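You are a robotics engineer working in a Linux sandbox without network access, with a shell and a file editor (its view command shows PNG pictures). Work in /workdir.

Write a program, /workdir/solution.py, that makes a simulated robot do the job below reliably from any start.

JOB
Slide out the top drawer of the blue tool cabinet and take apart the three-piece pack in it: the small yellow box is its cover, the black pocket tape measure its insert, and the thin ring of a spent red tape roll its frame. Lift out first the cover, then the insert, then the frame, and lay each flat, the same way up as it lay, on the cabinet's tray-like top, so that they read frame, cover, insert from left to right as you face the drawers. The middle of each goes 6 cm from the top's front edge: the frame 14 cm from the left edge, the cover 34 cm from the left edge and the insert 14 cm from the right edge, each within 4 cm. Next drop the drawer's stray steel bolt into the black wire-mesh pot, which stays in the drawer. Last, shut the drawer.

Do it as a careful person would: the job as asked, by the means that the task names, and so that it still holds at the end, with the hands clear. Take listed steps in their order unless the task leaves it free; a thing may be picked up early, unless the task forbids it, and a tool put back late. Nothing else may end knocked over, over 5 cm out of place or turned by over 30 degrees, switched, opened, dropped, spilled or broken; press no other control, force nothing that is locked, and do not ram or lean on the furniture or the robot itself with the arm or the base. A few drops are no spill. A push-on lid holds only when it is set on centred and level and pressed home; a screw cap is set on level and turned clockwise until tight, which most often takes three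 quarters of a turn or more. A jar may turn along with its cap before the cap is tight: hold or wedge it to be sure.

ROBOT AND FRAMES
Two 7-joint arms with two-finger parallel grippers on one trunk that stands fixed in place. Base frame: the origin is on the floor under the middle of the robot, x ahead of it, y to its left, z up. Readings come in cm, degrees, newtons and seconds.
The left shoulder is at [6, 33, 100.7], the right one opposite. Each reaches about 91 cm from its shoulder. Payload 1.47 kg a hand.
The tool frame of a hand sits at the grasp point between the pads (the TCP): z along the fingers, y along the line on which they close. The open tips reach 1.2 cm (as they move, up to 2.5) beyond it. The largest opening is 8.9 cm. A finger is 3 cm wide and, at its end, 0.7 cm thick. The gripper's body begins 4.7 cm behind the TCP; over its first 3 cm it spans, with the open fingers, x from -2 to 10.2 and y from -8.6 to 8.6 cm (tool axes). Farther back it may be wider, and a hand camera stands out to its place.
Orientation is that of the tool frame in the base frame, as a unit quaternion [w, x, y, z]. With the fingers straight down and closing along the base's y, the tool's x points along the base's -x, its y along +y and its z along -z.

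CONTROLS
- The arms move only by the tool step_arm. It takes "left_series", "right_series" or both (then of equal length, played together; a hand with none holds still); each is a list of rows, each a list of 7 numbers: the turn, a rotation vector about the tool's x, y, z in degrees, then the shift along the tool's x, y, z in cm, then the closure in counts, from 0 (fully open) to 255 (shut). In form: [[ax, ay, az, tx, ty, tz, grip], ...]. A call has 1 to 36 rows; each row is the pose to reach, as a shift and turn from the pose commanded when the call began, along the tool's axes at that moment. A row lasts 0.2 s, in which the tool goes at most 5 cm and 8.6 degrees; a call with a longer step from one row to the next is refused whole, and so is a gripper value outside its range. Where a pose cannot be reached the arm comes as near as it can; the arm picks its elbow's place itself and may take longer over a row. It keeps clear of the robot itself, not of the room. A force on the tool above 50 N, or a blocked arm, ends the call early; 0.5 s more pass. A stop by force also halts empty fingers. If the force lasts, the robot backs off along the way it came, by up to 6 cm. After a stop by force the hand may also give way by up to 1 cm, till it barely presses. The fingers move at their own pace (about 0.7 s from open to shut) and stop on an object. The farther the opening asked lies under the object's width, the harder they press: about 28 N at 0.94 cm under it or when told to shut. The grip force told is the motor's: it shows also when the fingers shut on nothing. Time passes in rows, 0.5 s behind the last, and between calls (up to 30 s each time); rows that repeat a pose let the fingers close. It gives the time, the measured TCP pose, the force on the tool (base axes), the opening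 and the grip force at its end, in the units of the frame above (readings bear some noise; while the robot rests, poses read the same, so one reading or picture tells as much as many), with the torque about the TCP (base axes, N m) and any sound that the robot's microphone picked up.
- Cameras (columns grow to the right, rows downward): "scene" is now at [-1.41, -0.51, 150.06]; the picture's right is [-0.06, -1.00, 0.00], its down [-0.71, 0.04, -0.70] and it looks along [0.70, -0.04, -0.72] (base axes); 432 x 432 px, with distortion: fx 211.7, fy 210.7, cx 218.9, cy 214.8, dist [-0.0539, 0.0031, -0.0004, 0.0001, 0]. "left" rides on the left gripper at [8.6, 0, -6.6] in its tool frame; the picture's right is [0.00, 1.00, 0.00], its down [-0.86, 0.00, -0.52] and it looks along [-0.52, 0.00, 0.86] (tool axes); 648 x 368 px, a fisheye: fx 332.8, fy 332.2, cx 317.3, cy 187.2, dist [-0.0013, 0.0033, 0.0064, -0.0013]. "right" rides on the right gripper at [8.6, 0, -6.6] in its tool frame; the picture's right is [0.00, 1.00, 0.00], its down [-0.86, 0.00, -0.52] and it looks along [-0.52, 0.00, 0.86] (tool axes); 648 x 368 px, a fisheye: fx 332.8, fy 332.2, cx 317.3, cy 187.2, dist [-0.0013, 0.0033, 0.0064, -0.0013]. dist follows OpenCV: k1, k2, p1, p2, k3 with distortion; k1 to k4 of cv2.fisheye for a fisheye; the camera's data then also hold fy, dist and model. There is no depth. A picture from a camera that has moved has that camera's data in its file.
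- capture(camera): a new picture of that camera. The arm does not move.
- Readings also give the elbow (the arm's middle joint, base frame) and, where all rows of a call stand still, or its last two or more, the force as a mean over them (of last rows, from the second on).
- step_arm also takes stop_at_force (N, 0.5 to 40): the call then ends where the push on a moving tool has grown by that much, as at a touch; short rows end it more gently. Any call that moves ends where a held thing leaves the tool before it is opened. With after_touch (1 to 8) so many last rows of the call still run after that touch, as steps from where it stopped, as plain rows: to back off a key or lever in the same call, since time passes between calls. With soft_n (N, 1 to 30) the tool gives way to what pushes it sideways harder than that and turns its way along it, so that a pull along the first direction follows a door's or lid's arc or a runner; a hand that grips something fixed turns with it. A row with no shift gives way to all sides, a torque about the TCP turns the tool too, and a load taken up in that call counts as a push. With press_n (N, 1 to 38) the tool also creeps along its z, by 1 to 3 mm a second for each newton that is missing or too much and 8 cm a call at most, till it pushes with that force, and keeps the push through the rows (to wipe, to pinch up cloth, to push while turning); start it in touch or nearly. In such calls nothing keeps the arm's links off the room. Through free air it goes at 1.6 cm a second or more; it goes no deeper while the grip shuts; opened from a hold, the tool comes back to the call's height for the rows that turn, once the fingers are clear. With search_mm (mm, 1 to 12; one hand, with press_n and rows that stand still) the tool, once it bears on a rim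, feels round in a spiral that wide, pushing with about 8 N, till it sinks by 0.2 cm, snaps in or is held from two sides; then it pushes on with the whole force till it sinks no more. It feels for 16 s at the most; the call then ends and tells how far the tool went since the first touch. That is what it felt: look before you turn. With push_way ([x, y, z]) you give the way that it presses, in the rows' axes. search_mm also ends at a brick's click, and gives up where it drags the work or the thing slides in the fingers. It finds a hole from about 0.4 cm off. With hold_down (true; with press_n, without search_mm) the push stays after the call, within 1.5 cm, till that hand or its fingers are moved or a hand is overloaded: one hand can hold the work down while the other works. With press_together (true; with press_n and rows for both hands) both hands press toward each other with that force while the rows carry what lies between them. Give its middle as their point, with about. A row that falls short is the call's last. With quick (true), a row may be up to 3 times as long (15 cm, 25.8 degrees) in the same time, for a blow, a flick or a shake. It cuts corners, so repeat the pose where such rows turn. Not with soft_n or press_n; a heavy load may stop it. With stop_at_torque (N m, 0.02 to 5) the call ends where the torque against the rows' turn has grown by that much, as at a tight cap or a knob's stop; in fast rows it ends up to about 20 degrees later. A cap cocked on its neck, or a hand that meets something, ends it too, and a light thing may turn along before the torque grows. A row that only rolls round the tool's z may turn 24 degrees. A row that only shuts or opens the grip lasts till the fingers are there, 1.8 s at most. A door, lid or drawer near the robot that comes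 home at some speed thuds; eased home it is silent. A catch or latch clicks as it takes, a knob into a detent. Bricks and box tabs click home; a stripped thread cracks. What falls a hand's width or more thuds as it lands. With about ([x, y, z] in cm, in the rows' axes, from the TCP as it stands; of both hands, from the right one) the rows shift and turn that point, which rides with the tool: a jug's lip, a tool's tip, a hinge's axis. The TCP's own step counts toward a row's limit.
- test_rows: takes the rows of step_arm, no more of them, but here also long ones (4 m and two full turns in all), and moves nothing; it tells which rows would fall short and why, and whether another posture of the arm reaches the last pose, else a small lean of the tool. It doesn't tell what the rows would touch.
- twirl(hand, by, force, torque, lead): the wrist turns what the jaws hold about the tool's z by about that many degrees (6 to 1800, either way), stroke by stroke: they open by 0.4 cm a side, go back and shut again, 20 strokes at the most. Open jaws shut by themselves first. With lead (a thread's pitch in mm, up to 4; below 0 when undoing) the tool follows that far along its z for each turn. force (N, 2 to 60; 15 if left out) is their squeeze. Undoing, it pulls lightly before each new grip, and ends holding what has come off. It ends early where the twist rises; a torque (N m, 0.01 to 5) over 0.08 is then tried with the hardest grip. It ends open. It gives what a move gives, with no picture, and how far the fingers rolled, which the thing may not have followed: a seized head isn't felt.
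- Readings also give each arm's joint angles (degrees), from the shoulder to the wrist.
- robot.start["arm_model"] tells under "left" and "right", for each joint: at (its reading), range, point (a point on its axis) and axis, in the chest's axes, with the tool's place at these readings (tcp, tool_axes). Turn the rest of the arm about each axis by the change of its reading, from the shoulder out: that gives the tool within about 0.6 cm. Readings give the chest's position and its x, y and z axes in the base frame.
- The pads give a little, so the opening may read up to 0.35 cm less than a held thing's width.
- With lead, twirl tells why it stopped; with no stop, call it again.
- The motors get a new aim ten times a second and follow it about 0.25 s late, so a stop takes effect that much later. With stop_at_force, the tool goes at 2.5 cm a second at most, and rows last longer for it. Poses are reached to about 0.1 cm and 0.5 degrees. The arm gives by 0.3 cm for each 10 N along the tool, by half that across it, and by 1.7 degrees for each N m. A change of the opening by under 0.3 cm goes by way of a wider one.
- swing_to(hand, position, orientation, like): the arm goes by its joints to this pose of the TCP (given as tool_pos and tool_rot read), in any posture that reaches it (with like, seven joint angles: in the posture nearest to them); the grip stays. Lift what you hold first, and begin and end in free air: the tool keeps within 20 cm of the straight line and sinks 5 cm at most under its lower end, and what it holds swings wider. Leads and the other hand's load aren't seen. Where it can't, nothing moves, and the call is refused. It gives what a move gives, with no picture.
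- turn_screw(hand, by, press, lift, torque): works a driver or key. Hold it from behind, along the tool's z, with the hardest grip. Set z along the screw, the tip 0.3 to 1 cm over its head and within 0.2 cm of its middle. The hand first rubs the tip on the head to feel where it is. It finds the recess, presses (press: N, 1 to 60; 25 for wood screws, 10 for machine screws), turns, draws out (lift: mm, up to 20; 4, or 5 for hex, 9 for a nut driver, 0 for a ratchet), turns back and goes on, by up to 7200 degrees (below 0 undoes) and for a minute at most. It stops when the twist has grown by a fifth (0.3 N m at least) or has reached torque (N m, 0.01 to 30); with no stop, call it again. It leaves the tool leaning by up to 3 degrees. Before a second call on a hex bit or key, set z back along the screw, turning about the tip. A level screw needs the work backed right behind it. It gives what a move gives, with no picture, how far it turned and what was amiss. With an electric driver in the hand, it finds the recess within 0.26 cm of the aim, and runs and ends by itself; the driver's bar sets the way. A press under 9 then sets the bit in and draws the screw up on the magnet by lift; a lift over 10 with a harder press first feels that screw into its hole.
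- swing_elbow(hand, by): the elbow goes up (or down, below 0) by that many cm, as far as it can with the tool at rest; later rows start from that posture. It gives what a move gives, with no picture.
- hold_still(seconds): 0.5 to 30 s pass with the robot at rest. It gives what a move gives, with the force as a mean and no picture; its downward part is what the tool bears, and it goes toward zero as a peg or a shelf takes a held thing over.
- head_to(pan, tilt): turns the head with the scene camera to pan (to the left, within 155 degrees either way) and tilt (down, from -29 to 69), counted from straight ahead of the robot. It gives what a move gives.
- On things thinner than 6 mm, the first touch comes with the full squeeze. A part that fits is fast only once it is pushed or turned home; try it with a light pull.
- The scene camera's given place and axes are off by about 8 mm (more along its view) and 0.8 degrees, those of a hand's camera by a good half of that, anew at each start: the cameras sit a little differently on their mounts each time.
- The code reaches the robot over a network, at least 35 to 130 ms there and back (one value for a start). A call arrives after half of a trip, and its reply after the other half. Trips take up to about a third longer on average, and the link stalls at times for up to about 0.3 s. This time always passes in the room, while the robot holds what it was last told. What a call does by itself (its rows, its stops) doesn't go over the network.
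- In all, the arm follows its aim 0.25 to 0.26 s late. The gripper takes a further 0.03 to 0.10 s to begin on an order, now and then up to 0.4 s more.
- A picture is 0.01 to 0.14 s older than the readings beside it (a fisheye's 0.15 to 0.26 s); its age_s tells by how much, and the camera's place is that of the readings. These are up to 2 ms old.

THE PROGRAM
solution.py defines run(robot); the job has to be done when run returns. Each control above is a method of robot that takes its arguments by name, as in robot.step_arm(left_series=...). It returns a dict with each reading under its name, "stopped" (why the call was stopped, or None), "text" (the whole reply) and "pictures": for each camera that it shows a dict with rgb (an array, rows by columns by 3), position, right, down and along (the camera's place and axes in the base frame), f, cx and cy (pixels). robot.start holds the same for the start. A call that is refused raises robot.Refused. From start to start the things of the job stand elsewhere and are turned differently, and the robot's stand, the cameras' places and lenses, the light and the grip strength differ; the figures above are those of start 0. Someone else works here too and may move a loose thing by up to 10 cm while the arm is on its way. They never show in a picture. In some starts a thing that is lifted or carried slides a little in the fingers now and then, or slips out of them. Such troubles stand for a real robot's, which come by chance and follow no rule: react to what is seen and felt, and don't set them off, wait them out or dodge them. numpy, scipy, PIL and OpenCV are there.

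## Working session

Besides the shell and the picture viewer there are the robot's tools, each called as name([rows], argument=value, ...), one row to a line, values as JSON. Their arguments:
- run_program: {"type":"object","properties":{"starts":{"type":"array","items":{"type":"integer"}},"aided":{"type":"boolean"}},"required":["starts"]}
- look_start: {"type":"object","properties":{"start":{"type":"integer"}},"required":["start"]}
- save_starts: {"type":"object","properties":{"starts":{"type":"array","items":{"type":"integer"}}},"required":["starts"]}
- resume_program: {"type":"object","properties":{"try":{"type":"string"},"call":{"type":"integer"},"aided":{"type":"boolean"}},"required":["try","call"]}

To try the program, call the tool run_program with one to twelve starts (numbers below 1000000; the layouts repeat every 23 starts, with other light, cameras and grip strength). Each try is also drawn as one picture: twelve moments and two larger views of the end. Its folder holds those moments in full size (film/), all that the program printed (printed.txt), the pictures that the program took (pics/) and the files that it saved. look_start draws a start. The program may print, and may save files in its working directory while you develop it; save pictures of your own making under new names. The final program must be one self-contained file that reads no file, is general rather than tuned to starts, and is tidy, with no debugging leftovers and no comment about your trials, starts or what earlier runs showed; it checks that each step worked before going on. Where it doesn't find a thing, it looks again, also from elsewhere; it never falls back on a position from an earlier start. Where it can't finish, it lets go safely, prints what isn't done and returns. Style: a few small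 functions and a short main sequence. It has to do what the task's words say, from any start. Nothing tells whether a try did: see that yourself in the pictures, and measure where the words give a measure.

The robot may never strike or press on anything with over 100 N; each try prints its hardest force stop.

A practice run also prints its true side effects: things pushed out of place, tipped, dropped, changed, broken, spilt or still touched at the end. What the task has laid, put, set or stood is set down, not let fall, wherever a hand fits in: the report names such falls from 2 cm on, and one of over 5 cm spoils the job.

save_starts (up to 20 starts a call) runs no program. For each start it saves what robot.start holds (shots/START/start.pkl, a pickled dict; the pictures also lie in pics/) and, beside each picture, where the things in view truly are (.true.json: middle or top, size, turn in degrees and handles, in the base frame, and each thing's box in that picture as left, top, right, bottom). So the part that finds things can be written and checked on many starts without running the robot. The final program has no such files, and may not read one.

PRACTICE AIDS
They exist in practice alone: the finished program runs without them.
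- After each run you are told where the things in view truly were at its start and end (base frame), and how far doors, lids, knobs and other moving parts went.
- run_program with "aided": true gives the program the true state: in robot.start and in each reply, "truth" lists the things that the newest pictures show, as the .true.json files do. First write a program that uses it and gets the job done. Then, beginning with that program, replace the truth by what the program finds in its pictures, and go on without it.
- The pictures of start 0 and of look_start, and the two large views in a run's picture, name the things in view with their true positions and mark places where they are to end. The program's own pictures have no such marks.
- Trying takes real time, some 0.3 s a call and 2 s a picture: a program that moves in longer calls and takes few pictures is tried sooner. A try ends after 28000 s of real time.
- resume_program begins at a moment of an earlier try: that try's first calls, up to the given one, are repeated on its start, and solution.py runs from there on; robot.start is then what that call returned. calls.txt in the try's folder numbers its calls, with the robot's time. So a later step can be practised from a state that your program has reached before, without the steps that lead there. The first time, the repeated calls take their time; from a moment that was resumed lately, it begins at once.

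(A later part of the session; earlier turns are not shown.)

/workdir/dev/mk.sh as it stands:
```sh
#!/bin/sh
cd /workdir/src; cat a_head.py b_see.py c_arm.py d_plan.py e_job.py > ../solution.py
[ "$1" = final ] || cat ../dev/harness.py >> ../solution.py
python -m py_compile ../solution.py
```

run_program(starts=[115,125,135,116], aided=true)

```text
start 115: the program ran to its end; ended at 475 s after 221 calls; force stops 0; side effects: none; picture: runs/022_start115/film.png
truly, at the start (base frame, cm): top tool cabinet drawer middle [81.2, 5.0, 85.2], slid to 0.0 (shut 0.0, open 37.5); tool cabinet top top [91.8, 5.0, 96.0], turned -90.0 degrees
truly, at the end (base frame, cm): top tool cabinet drawer middle [43.7, 5.0, 85.2], slid to 37.5 (shut 0.0, open 37.5); washer box middle [45.5, 5.0, 86.0], turned 180.0 degrees; tool cabinet top top [91.8, 5.0, 96.0], turned -90.0 degrees; spent tape roll middle [45.4, 5.0, 82.9], turned 180.0 degrees; bolt middle [52.4, -6.2, 82.8], turned 103.0 degrees; pen pot middle [60.7, -17.7, 86.8], turned 79.0 degrees; marker pen middle [45.4, 25.0, 82.8], turned 180.0 degrees
truly, parts that move: top tool cabinet drawer slides from 0 (shut) to 375 (open) mm: 0 at the start, 0 to 375 on the way, 375 at the end; second tool cabinet drawer slides from 0 (shut) to 375 (open) mm: 0 at the start, 0 to 0 on the way, 0 at the end; third tool cabinet drawer slides from 0 (shut) to 375 (open) mm: 0 at the start, 0 to 0 on the way, 0 at the end
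0 0 16 OK 0.99 0.99 dz -0.28
0 0 -16 OK 1.0 1.0 dz -0.26
0 20 16 OK 0.97 0.97 dz -0.26
0 -20 -16 FAIL the hand finds no clear way
0 10 8 OK 0.93 0.93 dz -0.16
30 -10 8 FAIL the hand finds no clear way
-45 -10 -8 OK 1.79 1.75 dz -0.03
45 -10 -8 FAIL the hand finds no clear way
15 0 16 OK 1.01 1.01 dz -0.33
0 40 -16 OK 1.0 1.0 dz -0.22
0 0 24 FAIL the hand does not hold the bolt
0 -10 -24 FAIL the hand does not hold the bolt
30 0 16 FAIL the hand finds no clear way

start 125: the program ran to its end; ended at 311 s after 147 calls; force stops 0; side effects: none; picture: runs/022_start125/film.png
truly, at the start (base frame, cm): top tool cabinet drawer middle [81.2, 5.0, 85.2], slid to 0.0 (shut 0.0, open 37.5); tool cabinet top top [91.8, 5.0, 96.0], turned -90.0 degrees
truly, at the end (base frame, cm): top tool cabinet drawer middle [43.7, 5.0, 85.2], slid to 37.5 (shut 0.0, open 37.5); washer box middle [45.5, 5.0, 86.0], turned 180.0 degrees; tool cabinet top top [91.8, 5.0, 96.0], turned -90.0 degrees; pocket tape measure middle [45.4, 5.0, 83.2], turned 180.0 degrees; spent tape roll middle [45.4, 5.0, 82.9], turned 180.0 degrees; bolt middle [41.1, -20.5, 82.5], turned 123.0 degrees; pen pot middle [62.2, -20.0, 86.8], turned 81.0 degrees
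truly, parts that move: top tool cabinet drawer slides from 0 (shut) to 375 (open) mm: 0 at the start, 0 to 375 on the way, 375 at the end; second tool cabinet drawer slides from 0 (shut) to 375 (open) mm: 0 at the start, 0 to 0 on the way, 0 at the end; third tool cabinet drawer slides from 0 (shut) to 375 (open) mm: 0 at the start, 0 to 0 on the way, 0 at the end
0 0 16 OK 0.99 0.99 dz -0.28
0 0 -16 FAIL the right hand did not get through: stopped in row
0 20 16 FAIL the hand finds no clear way
0 -20 -16 FAIL the hand finds no clear way
0 10 8 FAIL the hand finds no clear way
30 -10 8 FAIL the hand finds no clear way
-45 -10 -8 FAIL the hand finds no clear way
45 -10 -8 FAIL the hand finds no clear way
15 0 16 OK 0.96 0.96 dz -0.29
0 40 -16 OK 0.95 0.95 dz -0.19
0 0 24 OK 0.98 0.98 dz -0.32
0 -10 -24 FAIL the hand finds no clear way
30 0 16 FAIL the hand finds no clear way

start 135: the program ran to its end; ended at 479 s after 224 calls; force stops 0; side effects: none; picture: runs/022_start135/film.png
truly, at the start (base frame, cm): top tool cabinet drawer middle [76.2, 5.0, 85.2], slid to 0.0 (shut 0.0, open 37.5); tool cabinet top top [86.8, 5.0, 96.0], turned -90.0 degrees
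truly, at the end (base frame, cm): top tool cabinet drawer middle [38.7, 5.0, 85.2], slid to 37.5 (shut 0.0, open 37.5); washer box middle [40.5, 5.0, 86.0], turned 180.0 degrees; tool cabinet top top [86.8, 5.0, 96.0], turned -90.0 degrees; spent tape roll middle [40.4, 5.0, 82.9], turned 180.0 degrees; bolt middle [44.2, -3.9, 82.6], turned -177.0 degrees; pen pot middle [56.1, 1.4, 86.8], turned 61.0 degrees; marker pen middle [40.4, 25.0, 82.8], turned 180.0 degrees
truly, parts that move: top tool cabinet drawer slides from 0 (shut) to 375 (open) mm: 0 at the start, 0 to 375 on the way, 375 at the end; second tool cabinet drawer slides from 0 (shut) to 375 (open) mm: 0 at the start, 0 to 0 on the way, 0 at the end; third tool cabinet drawer slides from 0 (shut) to 375 (open) mm: 0 at the start, 0 to 0 on the way, 0 at the end
0 0 16 OK 0.99 0.99 dz -0.23
0 0 -16 OK 1.02 1.02 dz -0.27
0 20 16 OK 0.96 0.96 dz -0.27
0 -20 -16 OK 0.94 0.94 dz -0.27
0 10 8 OK 0.97 0.97 dz -0.17
30 -10 8 FAIL the hand finds no clear way
-45 -10 -8 OK 1.87 1.81 dz -0.08
45 -10 -8 OK 1.0 1.0 dz -0.17
15 0 16 OK 0.95 0.95 dz -0.30
0 40 -16 FAIL the hand finds no clear way
0 0 24 OK 0.96 0.96 dz -0.37
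0 -10 -24 FAIL the hand finds no clear way
30 0 16 FAIL the hand finds no clear way

start 116: the program ran to its end; ended at 487 s after 226 calls; force stops 0; side effects: none; picture: runs/022_start116/film.png
truly, at the start (base frame, cm): top tool cabinet drawer middle [81.2, 5.0, 85.2], slid to 0.0 (shut 0.0, open 37.5); tool cabinet top top [91.8, 5.0, 96.0], turned -90.0 degrees
truly, at the end (base frame, cm): top tool cabinet drawer middle [43.7, 5.0, 85.2], slid to 37.5 (shut 0.0, open 37.5); washer box middle [45.5, 5.0, 86.0], turned 180.0 degrees; tool cabinet top top [91.8, 5.0, 96.0], turned -90.0 degrees; spent tape roll middle [45.4, 5.0, 82.9], turned 180.0 degrees; bolt middle [38.9, -8.9, 82.8], turned -117.0 degrees; pen pot middle [59.6, -9.5, 86.8], turned 164.0 degrees; marker pen middle [45.4, 25.0, 82.8], turned 180.0 degrees
truly, parts that move: top tool cabinet drawer slides from 0 (shut) to 375 (open) mm: 0 at the start, 0 to 375 on the way, 375 at the end; second tool cabinet drawer slides from 0 (shut) to 375 (open) mm: 0 at the start, 0 to 0 on the way, 0 at the end; third tool cabinet drawer slides from 0 (shut) to 375 (open) mm: 0 at the start, 0 to 0 on the way, 0 at the end
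0 0 16 OK 0.97 0.97 dz -0.27
0 0 -16 OK 0.99 0.99 dz -0.28
0 20 16 OK 1.0 1.0 dz -0.26
0 -20 -16 OK 1.01 0.96 dz -0.25
0 10 8 OK 0.98 0.98 dz -0.14
30 -10 8 OK 0.93 0.93 dz 0.07
-45 -10 -8 FAIL the hand finds no clear way
45 -10 -8 OK 1.02 1.02 dz -0.14
15 0 16 OK 0.99 0.99 dz -0.35
0 40 -16 FAIL the hand finds no clear way
0 0 24 OK 0.98 0.98 dz -0.35
0 -10 -24 FAIL the hand finds no clear way
30 0 16 FAIL the hand does not hold the bolt
```

```bash
cd /workdir && dev/mk.sh && wc -l src/*.py solution.py && cat src/a_head.py src/b_see.py
```

```text
  151 src/a_head.py
  135 src/b_see.py
  201 src/c_arm.py
  144 src/d_plan.py
  308 src/e_job.py
 1008 solution.py
 1947 total
"""Unpack the tool cabinet's top drawer: lay out the pack, drop the bolt in the pot, shut the drawer.

Lengths are in cm, angles in degrees. The work is done in the cabinet's frame: its origin is on the
floor under the middle of the top's front edge, x points into the cabinet, y to the left and z up.
A place is [x, y, z of the foot, yaw]. A hand pose is [x, y, z, yaw, pitch, roll]: at zero angles
the fingers point down and close along y, with the camera on the far side.
"""
from collections import namedtuple
from dataclasses import dataclass, replace
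from itertools import product

import cv2
import numpy as np
from scipy.ndimage import map_coordinates
from scipy.spatial.transform import Rotation

# The cabinet: its top with the raised rim, and the top drawer.
TOP_DEPTH, TOP_WIDTH, RIM_WIDTH = 46.0, 68.0, 1.2
TRAY_Z, RIM_Z, RAIL_Z = 96.0, 97.0, 93.1
FLOOR_Z, WALL_Z, PANEL_Z, HANDLE_Z = 81.9, 90.3, 93.0, 91.6
DRAWER_WIDTH, DRAWER_TRAVEL, PANEL_THICKNESS, HANDLE_DEPTH = 60.0, 37.5, 2.0, 3.3
PACK_Z = FLOOR_Z + 2.6  # the cover rests at this height, on the insert

# The middle of each piece goes this far from the front edge, and to this y.
FROM_FRONT = 6.0
GOAL_Y = {"cover": TOP_WIDTH / 2 - 34, "insert": 14 - TOP_WIDTH / 2, "frame": TOP_WIDTH / 2 - 14}

# How each thing is held: the opening on the way down, the width in the grip, the fingertips' height
# over its foot, and how far along it the pads may be from its middle.
Grip = namedtuple("Grip", "opening width tips slack")
GRIPS = {"cover": Grip(8.8, 6.0, 0.6, 2.0), "insert": Grip(5.22, 4.6, 1.25, 0.0),
         "frame": Grip(3.5, 0.7, 0.5, 0.0), "bolt": Grip(3.0, 1.1, 0.1, 1.4)}

# The robot.
WIDE_OPEN = 8.89
SAFE_Z = 103.5  # at this height a hand and its load clear the cabinet and all on it
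WRIST_REACH = 62.5
DRAWER_SPOT = (0, -12)  # the arm nearer to this spot works the drawer and takes the bolt
TOP_VIEW = (-22, 0, 120, 0, 50, 0)  # a hand pose that shows the front of the top
LENS = np.array([8.66, 0, -6.68])
LENS_AXES = np.array([[0, 1, 0], [-0.8557, 0, -0.5175], [-0.5175, 0, 0.8557]])
FINGER_EDGES = [  # the outline of an open finger as its hand's camera sees it, in tool axes
    ((-1.5, 4.47, -1.2), (-1.5, 4.47, 0.9)), ((-1.3, 4.43, 1.1), (1.2, 4.43, 1.1)),
    ((1.5, 4.64, 1.09), (1.5, 5.09, 1.09)), ((1.5, 5.17, 1.1), (1.5, 5.17, -0.4)),
    ((1.5, 5.28, -0.7), (1.5, 5.28, -2.4))]


class Setback(Exception):
    """A step did not work."""


# ---------------------------------------------------------------- shapes

def spin(yaw):
    return Rotation.from_euler("z", yaw, degrees=True).as_matrix()


def attitude(pose):
    return Rotation.from_euler("ZYX", [pose[3], -pose[4], pose[5] + 180], degrees=True).as_matrix()


def wrap(angle, period=360):
    return (angle + period / 2) % period - period / 2


def around(place, reach):
    """The x and y ranges of a square area."""
    return [(middle - reach, middle + reach) for middle in place[:2]]


def outline_distance(x, y, yaw, length, width, corner, offset=0.0):
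    """Signed distance from a turned rectangle with rounded corners, negative inside."""
    cos, sin = np.cos(np.radians(yaw)), np.sin(np.radians(yaw))
    a = np.abs(cos * x + sin * y - offset) - length / 2 + corner
    b = np.abs(cos * y - sin * x) - width / 2 + corner
    return np.hypot(np.maximum(a, 0), np.maximum(b, 0)) + np.minimum(np.maximum(a, b), 0) - corner


@dataclass(frozen=True)
class Mark:
    """A level outline on a thing, within which a tint is stronger than around it."""
    tint: str
    height: float
    outline: tuple  # length, width, corner radius and, optionally, offset along the length
    weight: float = 1.0
    edge: float = 0.5  # the width of the strips compared on either side
    line: float = 0.0  # if set, the mark is only a line of this width along the outline


@dataclass
class Thing:
    """An upright prism, and how it is recognised."""
    size: tuple  # length, width, height
    corner: float = 0.0
    marks: tuple = ()
    least_score: float = 0.0
    yaws: range = range(1)
    supports: tuple = (FLOOR_Z,)  # the heights at which it may lie
    headed: bool = False  # whether its yaw points to a head
    place: np.ndarray = None

    def distance(self, points):
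        x, y, z = (points - self.place[:3]).T
        aside = outline_distance(x, y, self.place[3], *self.size[:2], self.corner)
        above = np.maximum(z - self.size[2], -z)
        outside = np.hypot(np.maximum(aside, 0), np.maximum(above, 0))
        return outside + np.minimum(np.maximum(aside, above), 0)

    def corners(self, margin=0.0):
        """Points round the foot and the top, this far outside the thing."""
        angles = np.radians(np.arange(15, 360, 30))
        outward = np.c_[np.cos(angles), np.sin(angles)]
        ring = np.sign(outward) * (np.divide(self.size[:2], 2) - self.corner) + outward * (self.corner + margin)
        return self.place[:3] + np.array([[*xy, z] for xy in ring for z in (0, self.size[2])]) @ spin(self.place[3]).T


def block(xs, ys, zs):
    return Thing((np.ptp(xs), np.ptp(ys), np.ptp(zs)), place=np.array([np.mean(xs), np.mean(ys), min(zs), 0]))


def catalogue():
    """The loose things, in the order in which they are looked for."""
    box, ring, hoop = (8.5, 6, 0.4), (8.05, 8.05, 4.02), (7.8, 7.8, 3.9)
    cover = Mark("yellow", 2.8, box), Mark("yellow", 0.2, box, 0.5)
    insert = Mark("red", 2.6, (1.7, 1.7, 0.85, 1.05), 0.5), Mark("olive", 2.1, (5.8, 4.6, 1.0), 0.5)
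    frame = Mark("red", 2, ring, line=0.5), Mark("red", 0.2, ring, 0.5, line=0.5)
    marker = Mark("white", 1, (7.5, 1.9, 0.2), edge=1),
    pot = Mark("wiry", 9.7, hoop, line=0.3), Mark("wiry", 0.3, hoop, line=0.3)
    bolt = Mark("shiny", 0.8, (5.1, 1.1, 0.2, -0.35), 0.8, 0.6), Mark("shiny", 1.4, (1, 1.7, 0.4, 2.55), 0.25, 0.6)
    return {
        "cover": Thing((8.5, 6, 3), 0.4, cover, 0.5, range(0, 180, 10), (FLOOR_Z, PACK_Z, TRAY_Z)),
        "insert": Thing((5.8, 4.6, 2.6), 1.0, insert, 0.38, range(0, 360, 10), (FLOOR_Z, TRAY_Z)),
        "frame": Thing((8.5, 8.5, 2), 4.25, frame, 0.3, supports=(FLOOR_Z, TRAY_Z)),
        "marker": Thing((17.5, 2, 1.9), 0.5, marker, 0.5, range(0, 180, 10)),
        "pot": Thing((8, 8, 9.8), 4.0, pot, 0.4),
        "bolt": Thing((5.8, 2, 1.7), 0.3, bolt, 0.53, range(0, 360, 10), headed=True),
    }


def cabinet_top():
    """The dark mat within the blue rim."""
    mat = (TOP_DEPTH - 2 * RIM_WIDTH, TOP_WIDTH - 2 * RIM_WIDTH, 0)
    marks = Mark("blue", 0.5, mat, -1, edge=1.5), Mark("dark", 0.5, mat, 0.5, edge=3)
    return Thing((TOP_DEPTH, TOP_WIDTH, 1), 0, marks, 0.2, range(-72, 73, 3))


def glint():
    """Any part of the bolt, whether it lies, leans or stands."""
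    return Thing((1.2, 1.2, 1), 0.6, (Mark("shiny", 1, (1.2, 1.2, 0.6), edge=1.2),), 0.58)


# ---------------------------------------------------------------- seeing

def project(lens, position, axes, points):
    """The pixels at which a camera sees the points."""
    x, y, z = np.moveaxis((points - position) @ axes.T, -1, 0)
    radius, k = np.hypot(x, y) + 1e-9, lens["dist"]
    if lens["model"] == "fisheye":
        angle = np.minimum(np.arctan2(radius, z), 1.5)
        bent = angle * np.polyval([k[3], k[2], k[1], k[0], 1], angle ** 2)
    else:
        slope = np.minimum(radius / np.maximum(z, 1e-3), 2.5)
        bent = slope * np.polyval([k[4], k[1], k[0], 1], slope ** 2)
    return np.stack([lens["f"] * x * bent / radius + lens["cx"], lens["fy"] * y * bent / radius + lens["cy"]], -1)


def lens_error(picture):
    """How far a hand camera is off its given place, in its own axes, judged by the open fingertips."""
    light = np.log(cv2.GaussianBlur(picture["rgb"].max(2).astype(np.float32), (0, 0), 0.8) + 10)
    edges = [np.linspace(a, b, max(5, int(4 * np.linalg.norm(np.subtract(a, b))) + 2)) for a, b in FINGER_EDGES]
    points, onward = np.vstack([e[1:-1] for e in edges]), np.vstack([e[2:] for e in edges])

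    def contrast(shifts, side):
        here, there = (project(picture, LENS, LENS_AXES, p * [1, side, 1]) for p in (points, onward))
        across = 1.5 * side * (there - here)[:, ::-1] * [1, -1] / np.linalg.norm(there - here, axis=1)[:, None]
        pixels = project(picture, LENS + shifts[:, None], LENS_AXES, points * [1, side, 1])
        outer, inner = (map_coordinates(light, (pixels + step).T[::-1], order=1, mode="nearest")
                        for step in (across, -across))
        return np.tanh((outer - inner) / 0.4).mean(0)

    best = np.zeros(3)
    for span, count in ((1.3, 19), (0.2, 9), (0.05, 7)):
        shifts = best + np.array(list(product(np.linspace(-span, span, count), repeat=3)))
        best = shifts[np.argmax(contrast(shifts, 1) + contrast(shifts, -1))]
    return LENS_AXES @ best


def tints(rgb):
    """For each tint that marks something, how strongly every pixel shows it, from 0 to 1."""
    r, g, b = cv2.split(cv2.GaussianBlur(rgb.astype(np.float32), (0, 0), 0.6))
    light = np.log((r + g + b) / 3 + 8)
    surround = np.log(cv2.medianBlur(rgb.mean(2).astype(np.uint8), 51).astype(np.float32) + 8)
    typical = np.median(light)
    strengths = {
        "yellow": ((np.minimum(r, g) - b) / (g + 20) - 0.12) / 0.2,
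        "red": ((r - np.maximum(g, b)) / (r + 15) - 0.14) / 0.14,
        "olive": ((g - (r + b) / 2) / (g + 10) + 0.1) / 0.25,
        "blue": ((b - r) / (b + 10) - 0.05) / 0.25 - np.maximum(g - b, 0) / 5,
        "light": light / 6,
        "dark": (90 - np.max([r, g, b], 0)) / 40,
        "white": (np.log(np.min([r, g, b], 0) + 8) - typical - 0.4) / 0.4,
        "shiny": (light - surround - 0.05) / 0.4,
        "wiry": cv2.morphologyEx(light, cv2.MORPH_TOPHAT, np.ones((9, 9))) / 0.2,
    }
    return {name: np.clip(strength, 0, 1) for name, strength in strengths.items()}


class View:
    """A picture, with its camera's place in the cabinet's frame."""

    def __init__(self, picture, origin, heading, error=(0, 0, 0)):
        axes = np.array([picture["right"], picture["down"], picture["along"]])
        self.lens, self.tints = picture, tints(picture["rgb"])
        self.position = (picture["position"] + np.dot(error, axes) - origin) @ spin(heading)
        self.axes = axes @ spin(heading)
        self.hidden = np.zeros(picture["rgb"].shape[:2], np.uint8)

    def pixels(self, points):
        return project(self.lens, self.position, self.axes, points).astype(np.float32)

    def hide(self, points):
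        """Disregard the part of the picture that these points span."""
        cv2.fillConvexPoly(self.hidden, cv2.convexHull(self.pixels(points).astype(np.int32)), 1)

    def from_above(self, tint, xs, ys, z):
        """A tint resampled on a level plane, with its usual value wherever it cannot be seen."""
        image = np.where(self.hidden, np.float32("nan"), self.tints[tint])
        pixels = self.pixels(np.stack(np.meshgrid(xs, ys, [z], indexing="ij"), -1)[:, :, 0])
        plan = cv2.remap(image, pixels, None, cv2.INTER_LINEAR, borderValue=np.nan)
        if z < RAIL_Z:  # the cabinet's top covers the back of the drawer
            x, _, height = self.position
            plan[xs > min(x - x * (height - z) / max(height - edge, 0.01) for edge in (RAIL_Z, RIM_Z)) - 0.5] = np.nan
        return np.nan_to_num(plan, nan=np.median(self.tints[tint]))


def stencil(mark, yaw, grid):
    """Weights that give the mean just inside a mark less the mean just outside it."""
    distance = outline_distance(grid[:, None], grid, yaw, *mark.outline)
    if mark.line:
        distance = np.abs(distance) - mark.line / 2
    inner, outer = (np.clip((mark.edge / 2 - np.abs(distance - middle)) / (grid[1] - grid[0]) + 0.5, 0, 1)
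                    for middle in (-mark.edge / 2, mark.edge / 2))
    return (mark.weight * (inner / inner.sum() - outer / outer.sum())).astype(np.float32)


def best_fit(view, thing, area, z, yaws, step):
    """The score and place of the best match for a thing whose middle lies within the area."""
    margin = int((np.hypot(*thing.marks[0].outline[:2]).clip(thing.size[1] + 3) / 2 + thing.marks[0].edge) / step)
    xs, ys = (low + step * np.arange(-margin, int((high - low) / step) + margin + 1) for low, high in area)
    plans = [view.from_above(mark.tint, xs, ys, z + mark.height) for mark in thing.marks]
    grid = step * np.arange(-margin, margin + 1)
    fits = []
    for yaw in yaws:
        scores = sum(cv2.matchTemplate(plan, stencil(mark, yaw, grid), cv2.TM_CCORR)
                     for plan, mark in zip(plans, thing.marks))
        i, j = np.unravel_index(scores.argmax(), scores.shape)
        fits.append((scores[i, j], np.array([xs[i + margin], ys[j + margin], z, yaw])))
    return max(fits, key=lambda fit: fit[0])


def is_reversed(view, place):
    """Whether a bolt's head, where the brightness changes most along its length, is at its other end."""
    patch = np.array([[[x, y, 0.9] for y in np.linspace(-1.1, 1.1, 12)] for x in np.linspace(1.5, 2.6, 7)])
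    ends = (view.pixels(place[:3] + patch @ spin(place[3] + turn).T) for turn in (0, 180))
    strips = (cv2.remap(view.tints["light"], end, None, cv2.INTER_LINEAR, None, cv2.BORDER_REPLICATE) for end in ends)
    this_end, other_end = (np.abs(np.diff(strip, axis=0)).mean() for strip in strips)
    return other_end > 1.4 * this_end


def locate(view, thing, levels, step=0.15):
    """The thing's place on one of the levels, each an area and a height; None if it is not seen."""
    fits = []
    for area, z in levels:
        score, (x, y, _, yaw) = best_fit(view, thing, area, z, thing.yaws, step)
        if score > 0.6 * thing.least_score:
            yaws = yaw + thing.yaws.step * np.linspace(-0.7, 0.7, 11) if len(thing.yaws) > 1 else [yaw]
            fits.append(best_fit(view, thing, around((x, y), 4 * step), z, yaws, step / 3))
    score, place = max(fits, key=lambda fit: fit[0], default=(0, None))
    view.score = score
    if score < thing.least_score:
        return None
    if thing.headed and is_reversed(view, place):
        place[3] += 180
    return place
```

```bash
cd /workdir && cat src/c_arm.py src/d_plan.py
```

```text
# ---------------------------------------------------------------- moving

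def tip_length(gap):
    """How far beyond the TCP the fingertips reach at this opening."""
    return np.sqrt(5.5 ** 2 - (gap / 2 - 0.9) ** 2) - 3


def hand_parts(gap):
    """The hand as boxes in tool axes, each a list of its x, y and z ranges."""
    pad, tip = gap / 2, tip_length(gap)
    finger = [[(-1.5, 1.5), (pad, pad + 0.7), (tip - 1.1, tip)],
              [(-1.5, 1.5), (pad, pad + 1.2), (tip - 4.5, tip - 1.1)],
              [(-1.2, 1.2), (pad, pad + 2.4), (tip - 5.6, tip - 4)],
              [(-1, 1), (2, 5.3 + 0.4 * gap), (-9, -3.7 - 0.3 * gap)]]
    body = [[(-2.8, 2.8), (-5.3, 5.3), (-10, -4.7)], [(-3.7, 3.7), (-5, 5), (-20, -10)],
            [(-6, -3.5), (-2.5, 2.5), (-12.4, -8.6)], [(-10, 10), (-10, 10), (-24, -24)]]
    camera = [[(7.2, 10.6), (-1.4, 1.4), (-10.3, -6.6)], [(3.7, 7.2), (-1, 1), (-13, -9.5)]]
    return finger + [[x, (-y[1], -y[0]), z] for x, y, z in finger] + body + camera


def fill(parts):
    """Points throughout the boxes."""
    return np.array([point for part in parts
                     for point in product(*(np.linspace(a, b, min(7, 2 + int((b - a) / 1.2))) for a, b in part))])


def carried(points, pose):
    return pose[:3] + points @ attitude(pose).T


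def raised(pose, by=None):
    """The pose lifted by so much, or else to the safe height."""
    return pose + np.array([0, 0, max(0, SAFE_Z - pose[2]) if by is None else by, 0, 0, 0])


class Arm:
    """One arm and its hand, driven in the cabinet's frame."""

    def __init__(self, site, side):
        self.site, self.robot, self.side = site, site.robot, side
        self.sign = 1 if side == "right" else -1
        self.readings, self.opening, self.parked = site.robot.start, WIDE_OPEN, False
        self.way_out = None  # the pose through which the hand leaves a tight spot
        self.misses = []  # the poses at which it has failed to grip
        self.lens_error = lens_error(site.robot.start["pictures"][side])

    @property
    def shoulder(self):
        return self.site.local([6, -33 * self.sign, 100.7])

    @property
    def gap(self):
        return self.readings[self.side + "_finger_gap"]

    @property
    def pose(self):
        position = self.site.local(self.readings[self.side + "_tool_pos"])
        turn = Rotation.from_quat(np.roll(self.readings[self.side + "_tool_rot"], -1))
        yaw, pitch, roll = turn.as_euler("ZYX", degrees=True)
        return self.unwound([*position, yaw - self.site.heading, -pitch, wrap(roll - 180)])

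    def bearing(self, point):
        return np.degrees(np.arctan2(point[1] - self.shoulder[1], point[0] - self.shoulder[0]))

    def unwound(self, pose):
        """The pose with its yaw within half a turn of the arm's own direction, as the wrist joint needs it."""
        return np.array([*pose[:3], self.bearing(pose) + wrap(pose[3] - self.bearing(pose)), *pose[4:]], float)

    def within_reach(self, pose):
        """A quick estimate, from the wrist's distance to the shoulder and the turn of the last joint."""
        along = attitude(pose)[:, 2]
        flange = pose[:3] - 24.7 * along - self.shoulder
        aside = np.linalg.norm(np.cross(flange, along))
        return np.hypot(aside - 7.6, flange @ along) < WRIST_REACH and abs(pose[3] - self.bearing(pose)) < 140

    def rows(self, poses):
        here = self.pose
        back, closure = attitude(here).T, round(255 * (1 - self.opening / WIDE_OPEN))
        rows = [[*Rotation.from_matrix(back @ attitude(p)).as_rotvec(degrees=True), *back @ (p[:3] - here[:3]), closure]
                for p in poses]
        return {self.side + "_series": np.array(rows).tolist()}

    def can_follow(self, path):
        """Whether the arm's own controller expects to get through these poses."""
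        stops = [self.pose, *path]
        poses = [p for a, b in zip(stops, stops[1:]) for p in np.linspace(a, b, 4)[1:]]
        return "fall short" not in self.robot.test_rows(**self.rows(poses))["text"]

    def move(self, goal, pace=3.0, **limits):
        """Ease straight to the pose. With limits on the force, tell whether a touch ended the move."""
        goal, start = np.array(goal, float), self.pose
        count = int(max(np.linalg.norm(goal[:3] - start[:3]) / pace, np.abs(goal[3:] - start[3:]).sum() / 5)) + 2
        if count > 32:
            return self.move((start + goal) / 2, pace, **limits) or self.move(goal, pace, **limits)
        shares = (1 - np.cos(np.pi * np.minimum(np.arange(1, count + 3) / count, 1))) / 2
        self.readings = self.robot.step_arm(**self.rows(start + np.outer(shares, goal - start)), **limits)
        stopped, miss = self.readings["stopped"], np.abs(self.pose - goal)
        if stopped and "as much as was asked" in stopped:
            return True
        if stopped or miss[:3].max() > 1.2 or miss[3:].max() > 5:
            raise Setback(f"the {self.side} hand did not get through: {stopped or 'out of reach'}")
        return False

    def shift(self, x=0.0, y=0.0, z=0.0, **options):
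        return self.move(self.pose + [x, y, z, 0, 0, 0], **options)

    def grip(self, opening):
        """Ask the fingers for this opening, and tell the one that they reach."""
        self.opening = min(opening, WIDE_OPEN)
        self.readings = self.robot.step_arm(**self.rows([self.pose] * 4))
        return self.gap

    def rise(self):
        way_out, self.way_out = self.way_out, None
        if way_out is not None:
            self.move(way_out, pace=1)
        if self.pose[2] < SAFE_Z - 0.5:
            self.move(raised(self.pose), pace=2)

    def travel(self, goal):
        """Go up, across at a safe height, and down to the pose."""
        self.rise()
        self.move(raised(goal))
        if goal[2] < SAFE_Z:
            self.move(goal, pace=1.5)

    def swing(self, pose, like=None):
        """Go by the joints to the pose, by default with the elbow up and the wrist unwound."""
        bearing, turn = self.bearing(pose), spin(self.site.heading)
        like = like or [0, 10, 0, 100, 0, 70, self.sign * wrap(bearing - pose[3])]
        self.readings = self.robot.swing_to(
            hand=self.side, position=(self.site.origin + turn @ pose[:3]).tolist(),
            orientation=np.roll(Rotation.from_matrix(turn @ attitude(pose)).as_quat(), 1).tolist(),
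            like=np.add(like, [self.sign * (bearing + self.site.heading), 0, 0, 0, 0, 0, 0]).tolist())
        self.parked = False
        if self.readings["stopped"]:
            raise Setback(f"the {self.side} arm was stopped: {self.readings['stopped']}")

    def park(self):
        """Go up and aside, out of the other arm's and the head camera's way."""
        if not self.parked:
            self.rise()
            self.swing(np.array([*self.site.local([28, -44 * self.sign, 128]), -self.site.heading, 20, 0]))
            self.parked = True

    def view(self):
        """A new picture from the hand's camera, without the fingers."""
        picture = self.robot.capture(camera=self.side)["pictures"][self.side]
        view = View(picture, self.site.origin, self.site.heading, self.lens_error)
        for part in hand_parts(self.gap)[:8]:
            view.hide(carried(np.array(list(product(*np.add(part, [-0.15, 0.15])))), self.pose))
        return view


class Site:
    """The robot, and what is known about the cabinet and the things."""

    def __init__(self, robot):
        self.robot, self.things = robot, catalogue()
        self.origin, self.heading, self.pulled_out = np.zeros(3), 0.0, 0.0
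        self.arms = [Arm(self, "right"), Arm(self, "left")]

    def local(self, point):
        return (point - self.origin) @ spin(self.heading)

    def centre_on(self, top):
        """Move the frame to the middle of the front edge of the top, found at this place."""
        self.origin = self.origin + spin(self.heading) @ (top[:3] * [1, 1, 0] - spin(top[3]) @ [TOP_DEPTH / 2, 0, 0])
        self.heading += top[3]

    def arm_for(self, x, y):
        """The arm nearer to this spot, brought out once the other one is parked."""
        near, far = sorted(self.arms, key=lambda arm: np.hypot(*(arm.shoulder[:2] - [x, y])))
        far.park()
        if near.parked:
            near.swing(np.array(TOP_VIEW))
        return near

    @property
    def panel_x(self):
        """Where the inner face of the drawer's front is."""
        return PANEL_THICKNESS - self.pulled_out

    def levels(self, thing):
        """Where the thing's middle may be: areas of the drawer and of the top, each with a height."""
        inset = thing.size[1] / 2 - 0.6
        drawer = ((min(self.panel_x + inset, 5), 5), (inset - DRAWER_WIDTH / 2, DRAWER_WIDTH / 2 - inset))
        top = ((RIM_WIDTH, TOP_DEPTH / 2), (inset - TOP_WIDTH / 2, TOP_WIDTH / 2 - inset))
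        insert = self.things["insert"].place
        areas = {FLOOR_Z: drawer, PACK_Z: drawer if insert is None else around(insert, 4), TRAY_Z: top}
        return [(areas[z], z) for z in thing.supports]

    def obstacles(self, *ignored):
        half, front = DRAWER_WIDTH / 2, -self.pulled_out - HANDLE_DEPTH
        fixed = [block((front, self.panel_x), (-35, 35), (0, PANEL_Z)),
                 block((0, RIM_WIDTH), (-35, 35), (RAIL_Z, RIM_Z)),
                 block((0, TOP_DEPTH), (-35, 35), (RAIL_Z, TRAY_Z - 1)),
                 *(block((front, TOP_DEPTH), (side * half, side * 35), (0, WALL_Z)) for side in (1, -1))]
        return fixed + [thing for name, thing in self.things.items() if name not in ignored and thing.place is not None]


# ---------------------------------------------------------------- planning

# How the pads sit on a thing: their yaw, its skew from square, and their offsets from the thing's middle.
Hold = namedtuple("Hold", "yaw skew along across")


@dataclass
class Plan:
    """Poses for the hand, from above the thing down to it, and on to where it is let go."""
    cost: float
    opening: float
    path: list
    firm: bool = True  # whether the grip is good enough for carrying


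def clearance(points, path, obstacles):
    """The least room that points riding on the hand have along the path, or a first value under zero."""
    room = np.inf
    for a, b in zip(path[::-1], path[-2::-1]):
        for pose in np.linspace(a, b, 4 + int(np.hypot(*(b - a)[:2]) / 4)):
            if pose[2] < SAFE_Z and room > 0:
                there = carried(points, pose)
                room = min(room, *(obstacle.distance(there).min() for obstacle in obstacles))
    return room


def choose(arm, plans, obstacles, load=()):
    """Of plans that come in rising order of cost, the best that is in reach and leaves room."""
    best, least, hands = None, np.inf, {}
    for plan in plans:
        if plan.cost >= least:
            break
        if all(map(arm.within_reach, plan.path)):
            if plan.opening not in hands:
                hands[plan.opening] = np.array([*fill(hand_parts(plan.opening)), *load])
            room = clearance(hands[plan.opening], plan.path, obstacles)
            misses = sum(all(np.abs(pose - miss) < [3, 3, 2, 10, 5, 5]) for pose in plan.path for miss in arm.misses)
            cost = plan.cost + 30 * max(0, 1.5 - room) + 40 * misses
            if room > 0.2 and cost < least and arm.can_follow([raised(arm.pose), *plan.path]):
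                best, least = plan, cost
    if best is None:
        raise Setback("the hand finds no clear way")
    return best


def holds(name, thing):
    """The ring is pinched by its wall, the others across their width, the small ones also askew or end to end."""
    if name == "frame":
        radius = (thing.size[1] - GRIPS[name].width) / 2 + 0.15
        return [Hold(yaw, 0, 0, side * radius) for yaw in range(-180, 180, 15) for side in (-1, 1)]
    skews = (0,) if name == "cover" else (*range(-45, 46, 15), 90)
    offsets = np.unique(GRIPS[name].slack * np.linspace(-1, 1, 5))
    return [Hold(wrap(thing.place[3] + half_turn + skew), skew, along, 0)
            for half_turn, skew, along in product((0, 180), skews, offsets)]


def pinch(arm, name, hold, pitch, roll=0):
    """The opening and the pose that close the pads on a hold, with the fingertips never too low."""
    thing, grip, (yaw, skew, along, across) = arm.site.things[name], GRIPS[name], hold
    opening = min(grip.opening + 5 * abs(np.sin(np.radians(skew))), WIDE_OPEN)
    width = thing.size[0] if skew == 90 else grip.width
    turn = attitude([0, 0, 0, yaw, pitch, roll])
    tips = np.array([[x, side * (gap / 2 + 0.7), tip_length(gap)]
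                     for gap in np.linspace(opening, width, 3) for x in (-1.5, 1.5) for side in (-1, 1)])
    low_side = 1.5 * np.sin(np.radians(pitch))
    x, y, _ = thing.place[:3] + spin(yaw) @ [along + low_side, across, 0] - turn @ [0, 0, tip_length(width)]
    return opening, arm.unwound([x, y, thing.place[2] + grip.tips - (tips @ turn[2]).min(), yaw, pitch, roll])


def pinch_plans(arm, name, extra_cost=0):
    """Ways to pinch a thing in the drawer. All but a square grip on the bolt only serve to shift it."""
    thing, options = arm.site.things[name], []
    for hold, pitch, roll in product(holds(name, thing), range(-60, 61, 10), range(-16, 17, 8)):
        yaw, skew, along, _ = hold
        firm = name == "bolt" and abs(skew) <= 15 and abs(pitch) <= 10 and abs(along) < 1 and roll == 0
        cost = np.abs([skew, pitch, roll, along]) @ [0.4, 1, 3, 15] + 30 * (not firm) + 60 * bool(skew and roll)
        head_at_camera = firm and abs(wrap(yaw - thing.place[3])) < 90
        options.append((cost + 12 * head_at_camera, firm, hold, pitch, roll))
    for cost, firm, *details in sorted(options):
        opening, grasp = pinch(arm, name, *details)
        hover = grasp - [*(8 * attitude(grasp)[:, 2]), 0, 0, 0]
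        yield Plan(extra_cost + cost, opening, [raised(hover), hover, grasp], firm)


def shift_plans(site, name, pinched):
    """Ways to bring a pinched thing to a more open spot in the drawer: along the floor, or else over the top."""
    thing, (above, hover, grasp) = site.things[name], pinched.path
    (xs, ys), _ = site.levels(thing)[0]
    spots = np.array(list(product(np.arange(*xs, 2), np.arange(*ys, 2), [FLOOR_Z])))
    room = np.min([other.distance(spots + [0, 0, z]) for other in site.obstacles(name) for z in (1, 12)], 0)
    shifts = spots[:, :2] - thing.place[:2]
    costs = np.linalg.norm(shifts, axis=1) - 4 * np.minimum(room, 10 + thing.size[1] / 2)
    for cost, high, i in sorted((cost + 15 * high, high, i) for i, cost in enumerate(costs) for high in (0, 1)):
        end = grasp + [*shifts[i], 0, 0, 0, 0]
        way = [hover, above, raised(end)] if high else [raised(grasp, 0.3), raised(end, 0.3)]
        yield Plan(cost, pinched.opening, [grasp, *way, end, raised(end)])


def goal_place(name, thing, yaw):
    """Where a piece is laid: at its spot, but far enough in to lie clear of the rim."""
    overhang = -replace(thing, place=np.array([0, 0, 0, yaw])).corners()[:, 0].min()
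    return np.array([max(FROM_FRONT, RIM_WIDTH + overhang + 1.7), GOAL_Y[name], TRAY_Z, yaw])


def piece_plans(arm, name):
    """Ways to lift a piece straight up and lay it down level; failing those, ways to pinch it."""
    piece = arm.site.things[name]
    in_drawer = piece.place[2] < RAIL_Z
    if not in_drawer or piece.corners()[:, 0].max() < -0.7:
        square = [hold for hold in holds(name, piece) if not hold.skew]
        options = [(np.abs([pitch, hold.yaw, end_yaw, hold.along]) @ [1, 0.1, 0.2, 10], hold, pitch, end_yaw)
                   for hold, pitch, end_yaw in product(square, range(0, 51, 5), range(-90, 91, 15))]
        for cost, hold, pitch, end_yaw in sorted(options):
            opening, grasp = pinch(arm, name, hold, pitch)
            turn = end_yaw - hold.yaw
            position = goal_place(name, piece, piece.place[3] + turn)[:3] + spin(turn) @ (grasp[:3] - piece.place[:3])
            release = arm.unwound([*position, end_yaw, pitch, 0])
            path = [raised(grasp), raised(grasp, 8), grasp, raised(grasp), raised(release), release]
            yield Plan(cost, opening, path)
    if in_drawer:
        yield from pinch_plans(arm, name, extra_cost=120)


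def drop_plans(arm, load, head):
    """Ways to hold the bolt low over the pot's mouth and in front of the top.

    Its points and the way to its head are given in tool axes. A raised head would catch on the opening fingers.
    """
    pot, options = arm.site.things["pot"], []
    for angles in product(range(-180, 180, 15), range(-45, 61, 15), range(-30, 31, 15)):
        turn = attitude([0, 0, 0, *angles])
        points = load @ turn.T
        spread = points - points.mean(0)
        back = max(0, pot.place[0] + spread[:, 0].max() + 0.6)
        span = np.hypot(spread[:, 0] - back, spread[:, 1]).max()
        position = pot.place[:3] + [-back, 0, pot.size[2] - spread[:, 2].min()] - points.mean(0)
        cost = 20 * span + 15 * back + 200 * max(0, turn[2] @ head - 0.2)
        cost += np.abs(np.subtract(angles, [arm.bearing(pot.place), 0, 0])) @ [0.05, 0.25, 0.5]
        options += [(cost + 4 * height, *position + [0, 0, height], *angles) for height in (1, 2, 4, 5, 6.5)]
    for cost, *pose in sorted(options):
        pose = arm.unwound(pose)
        yield Plan(cost, GRIPS["bolt"].opening, [raised(pose), pose])
```

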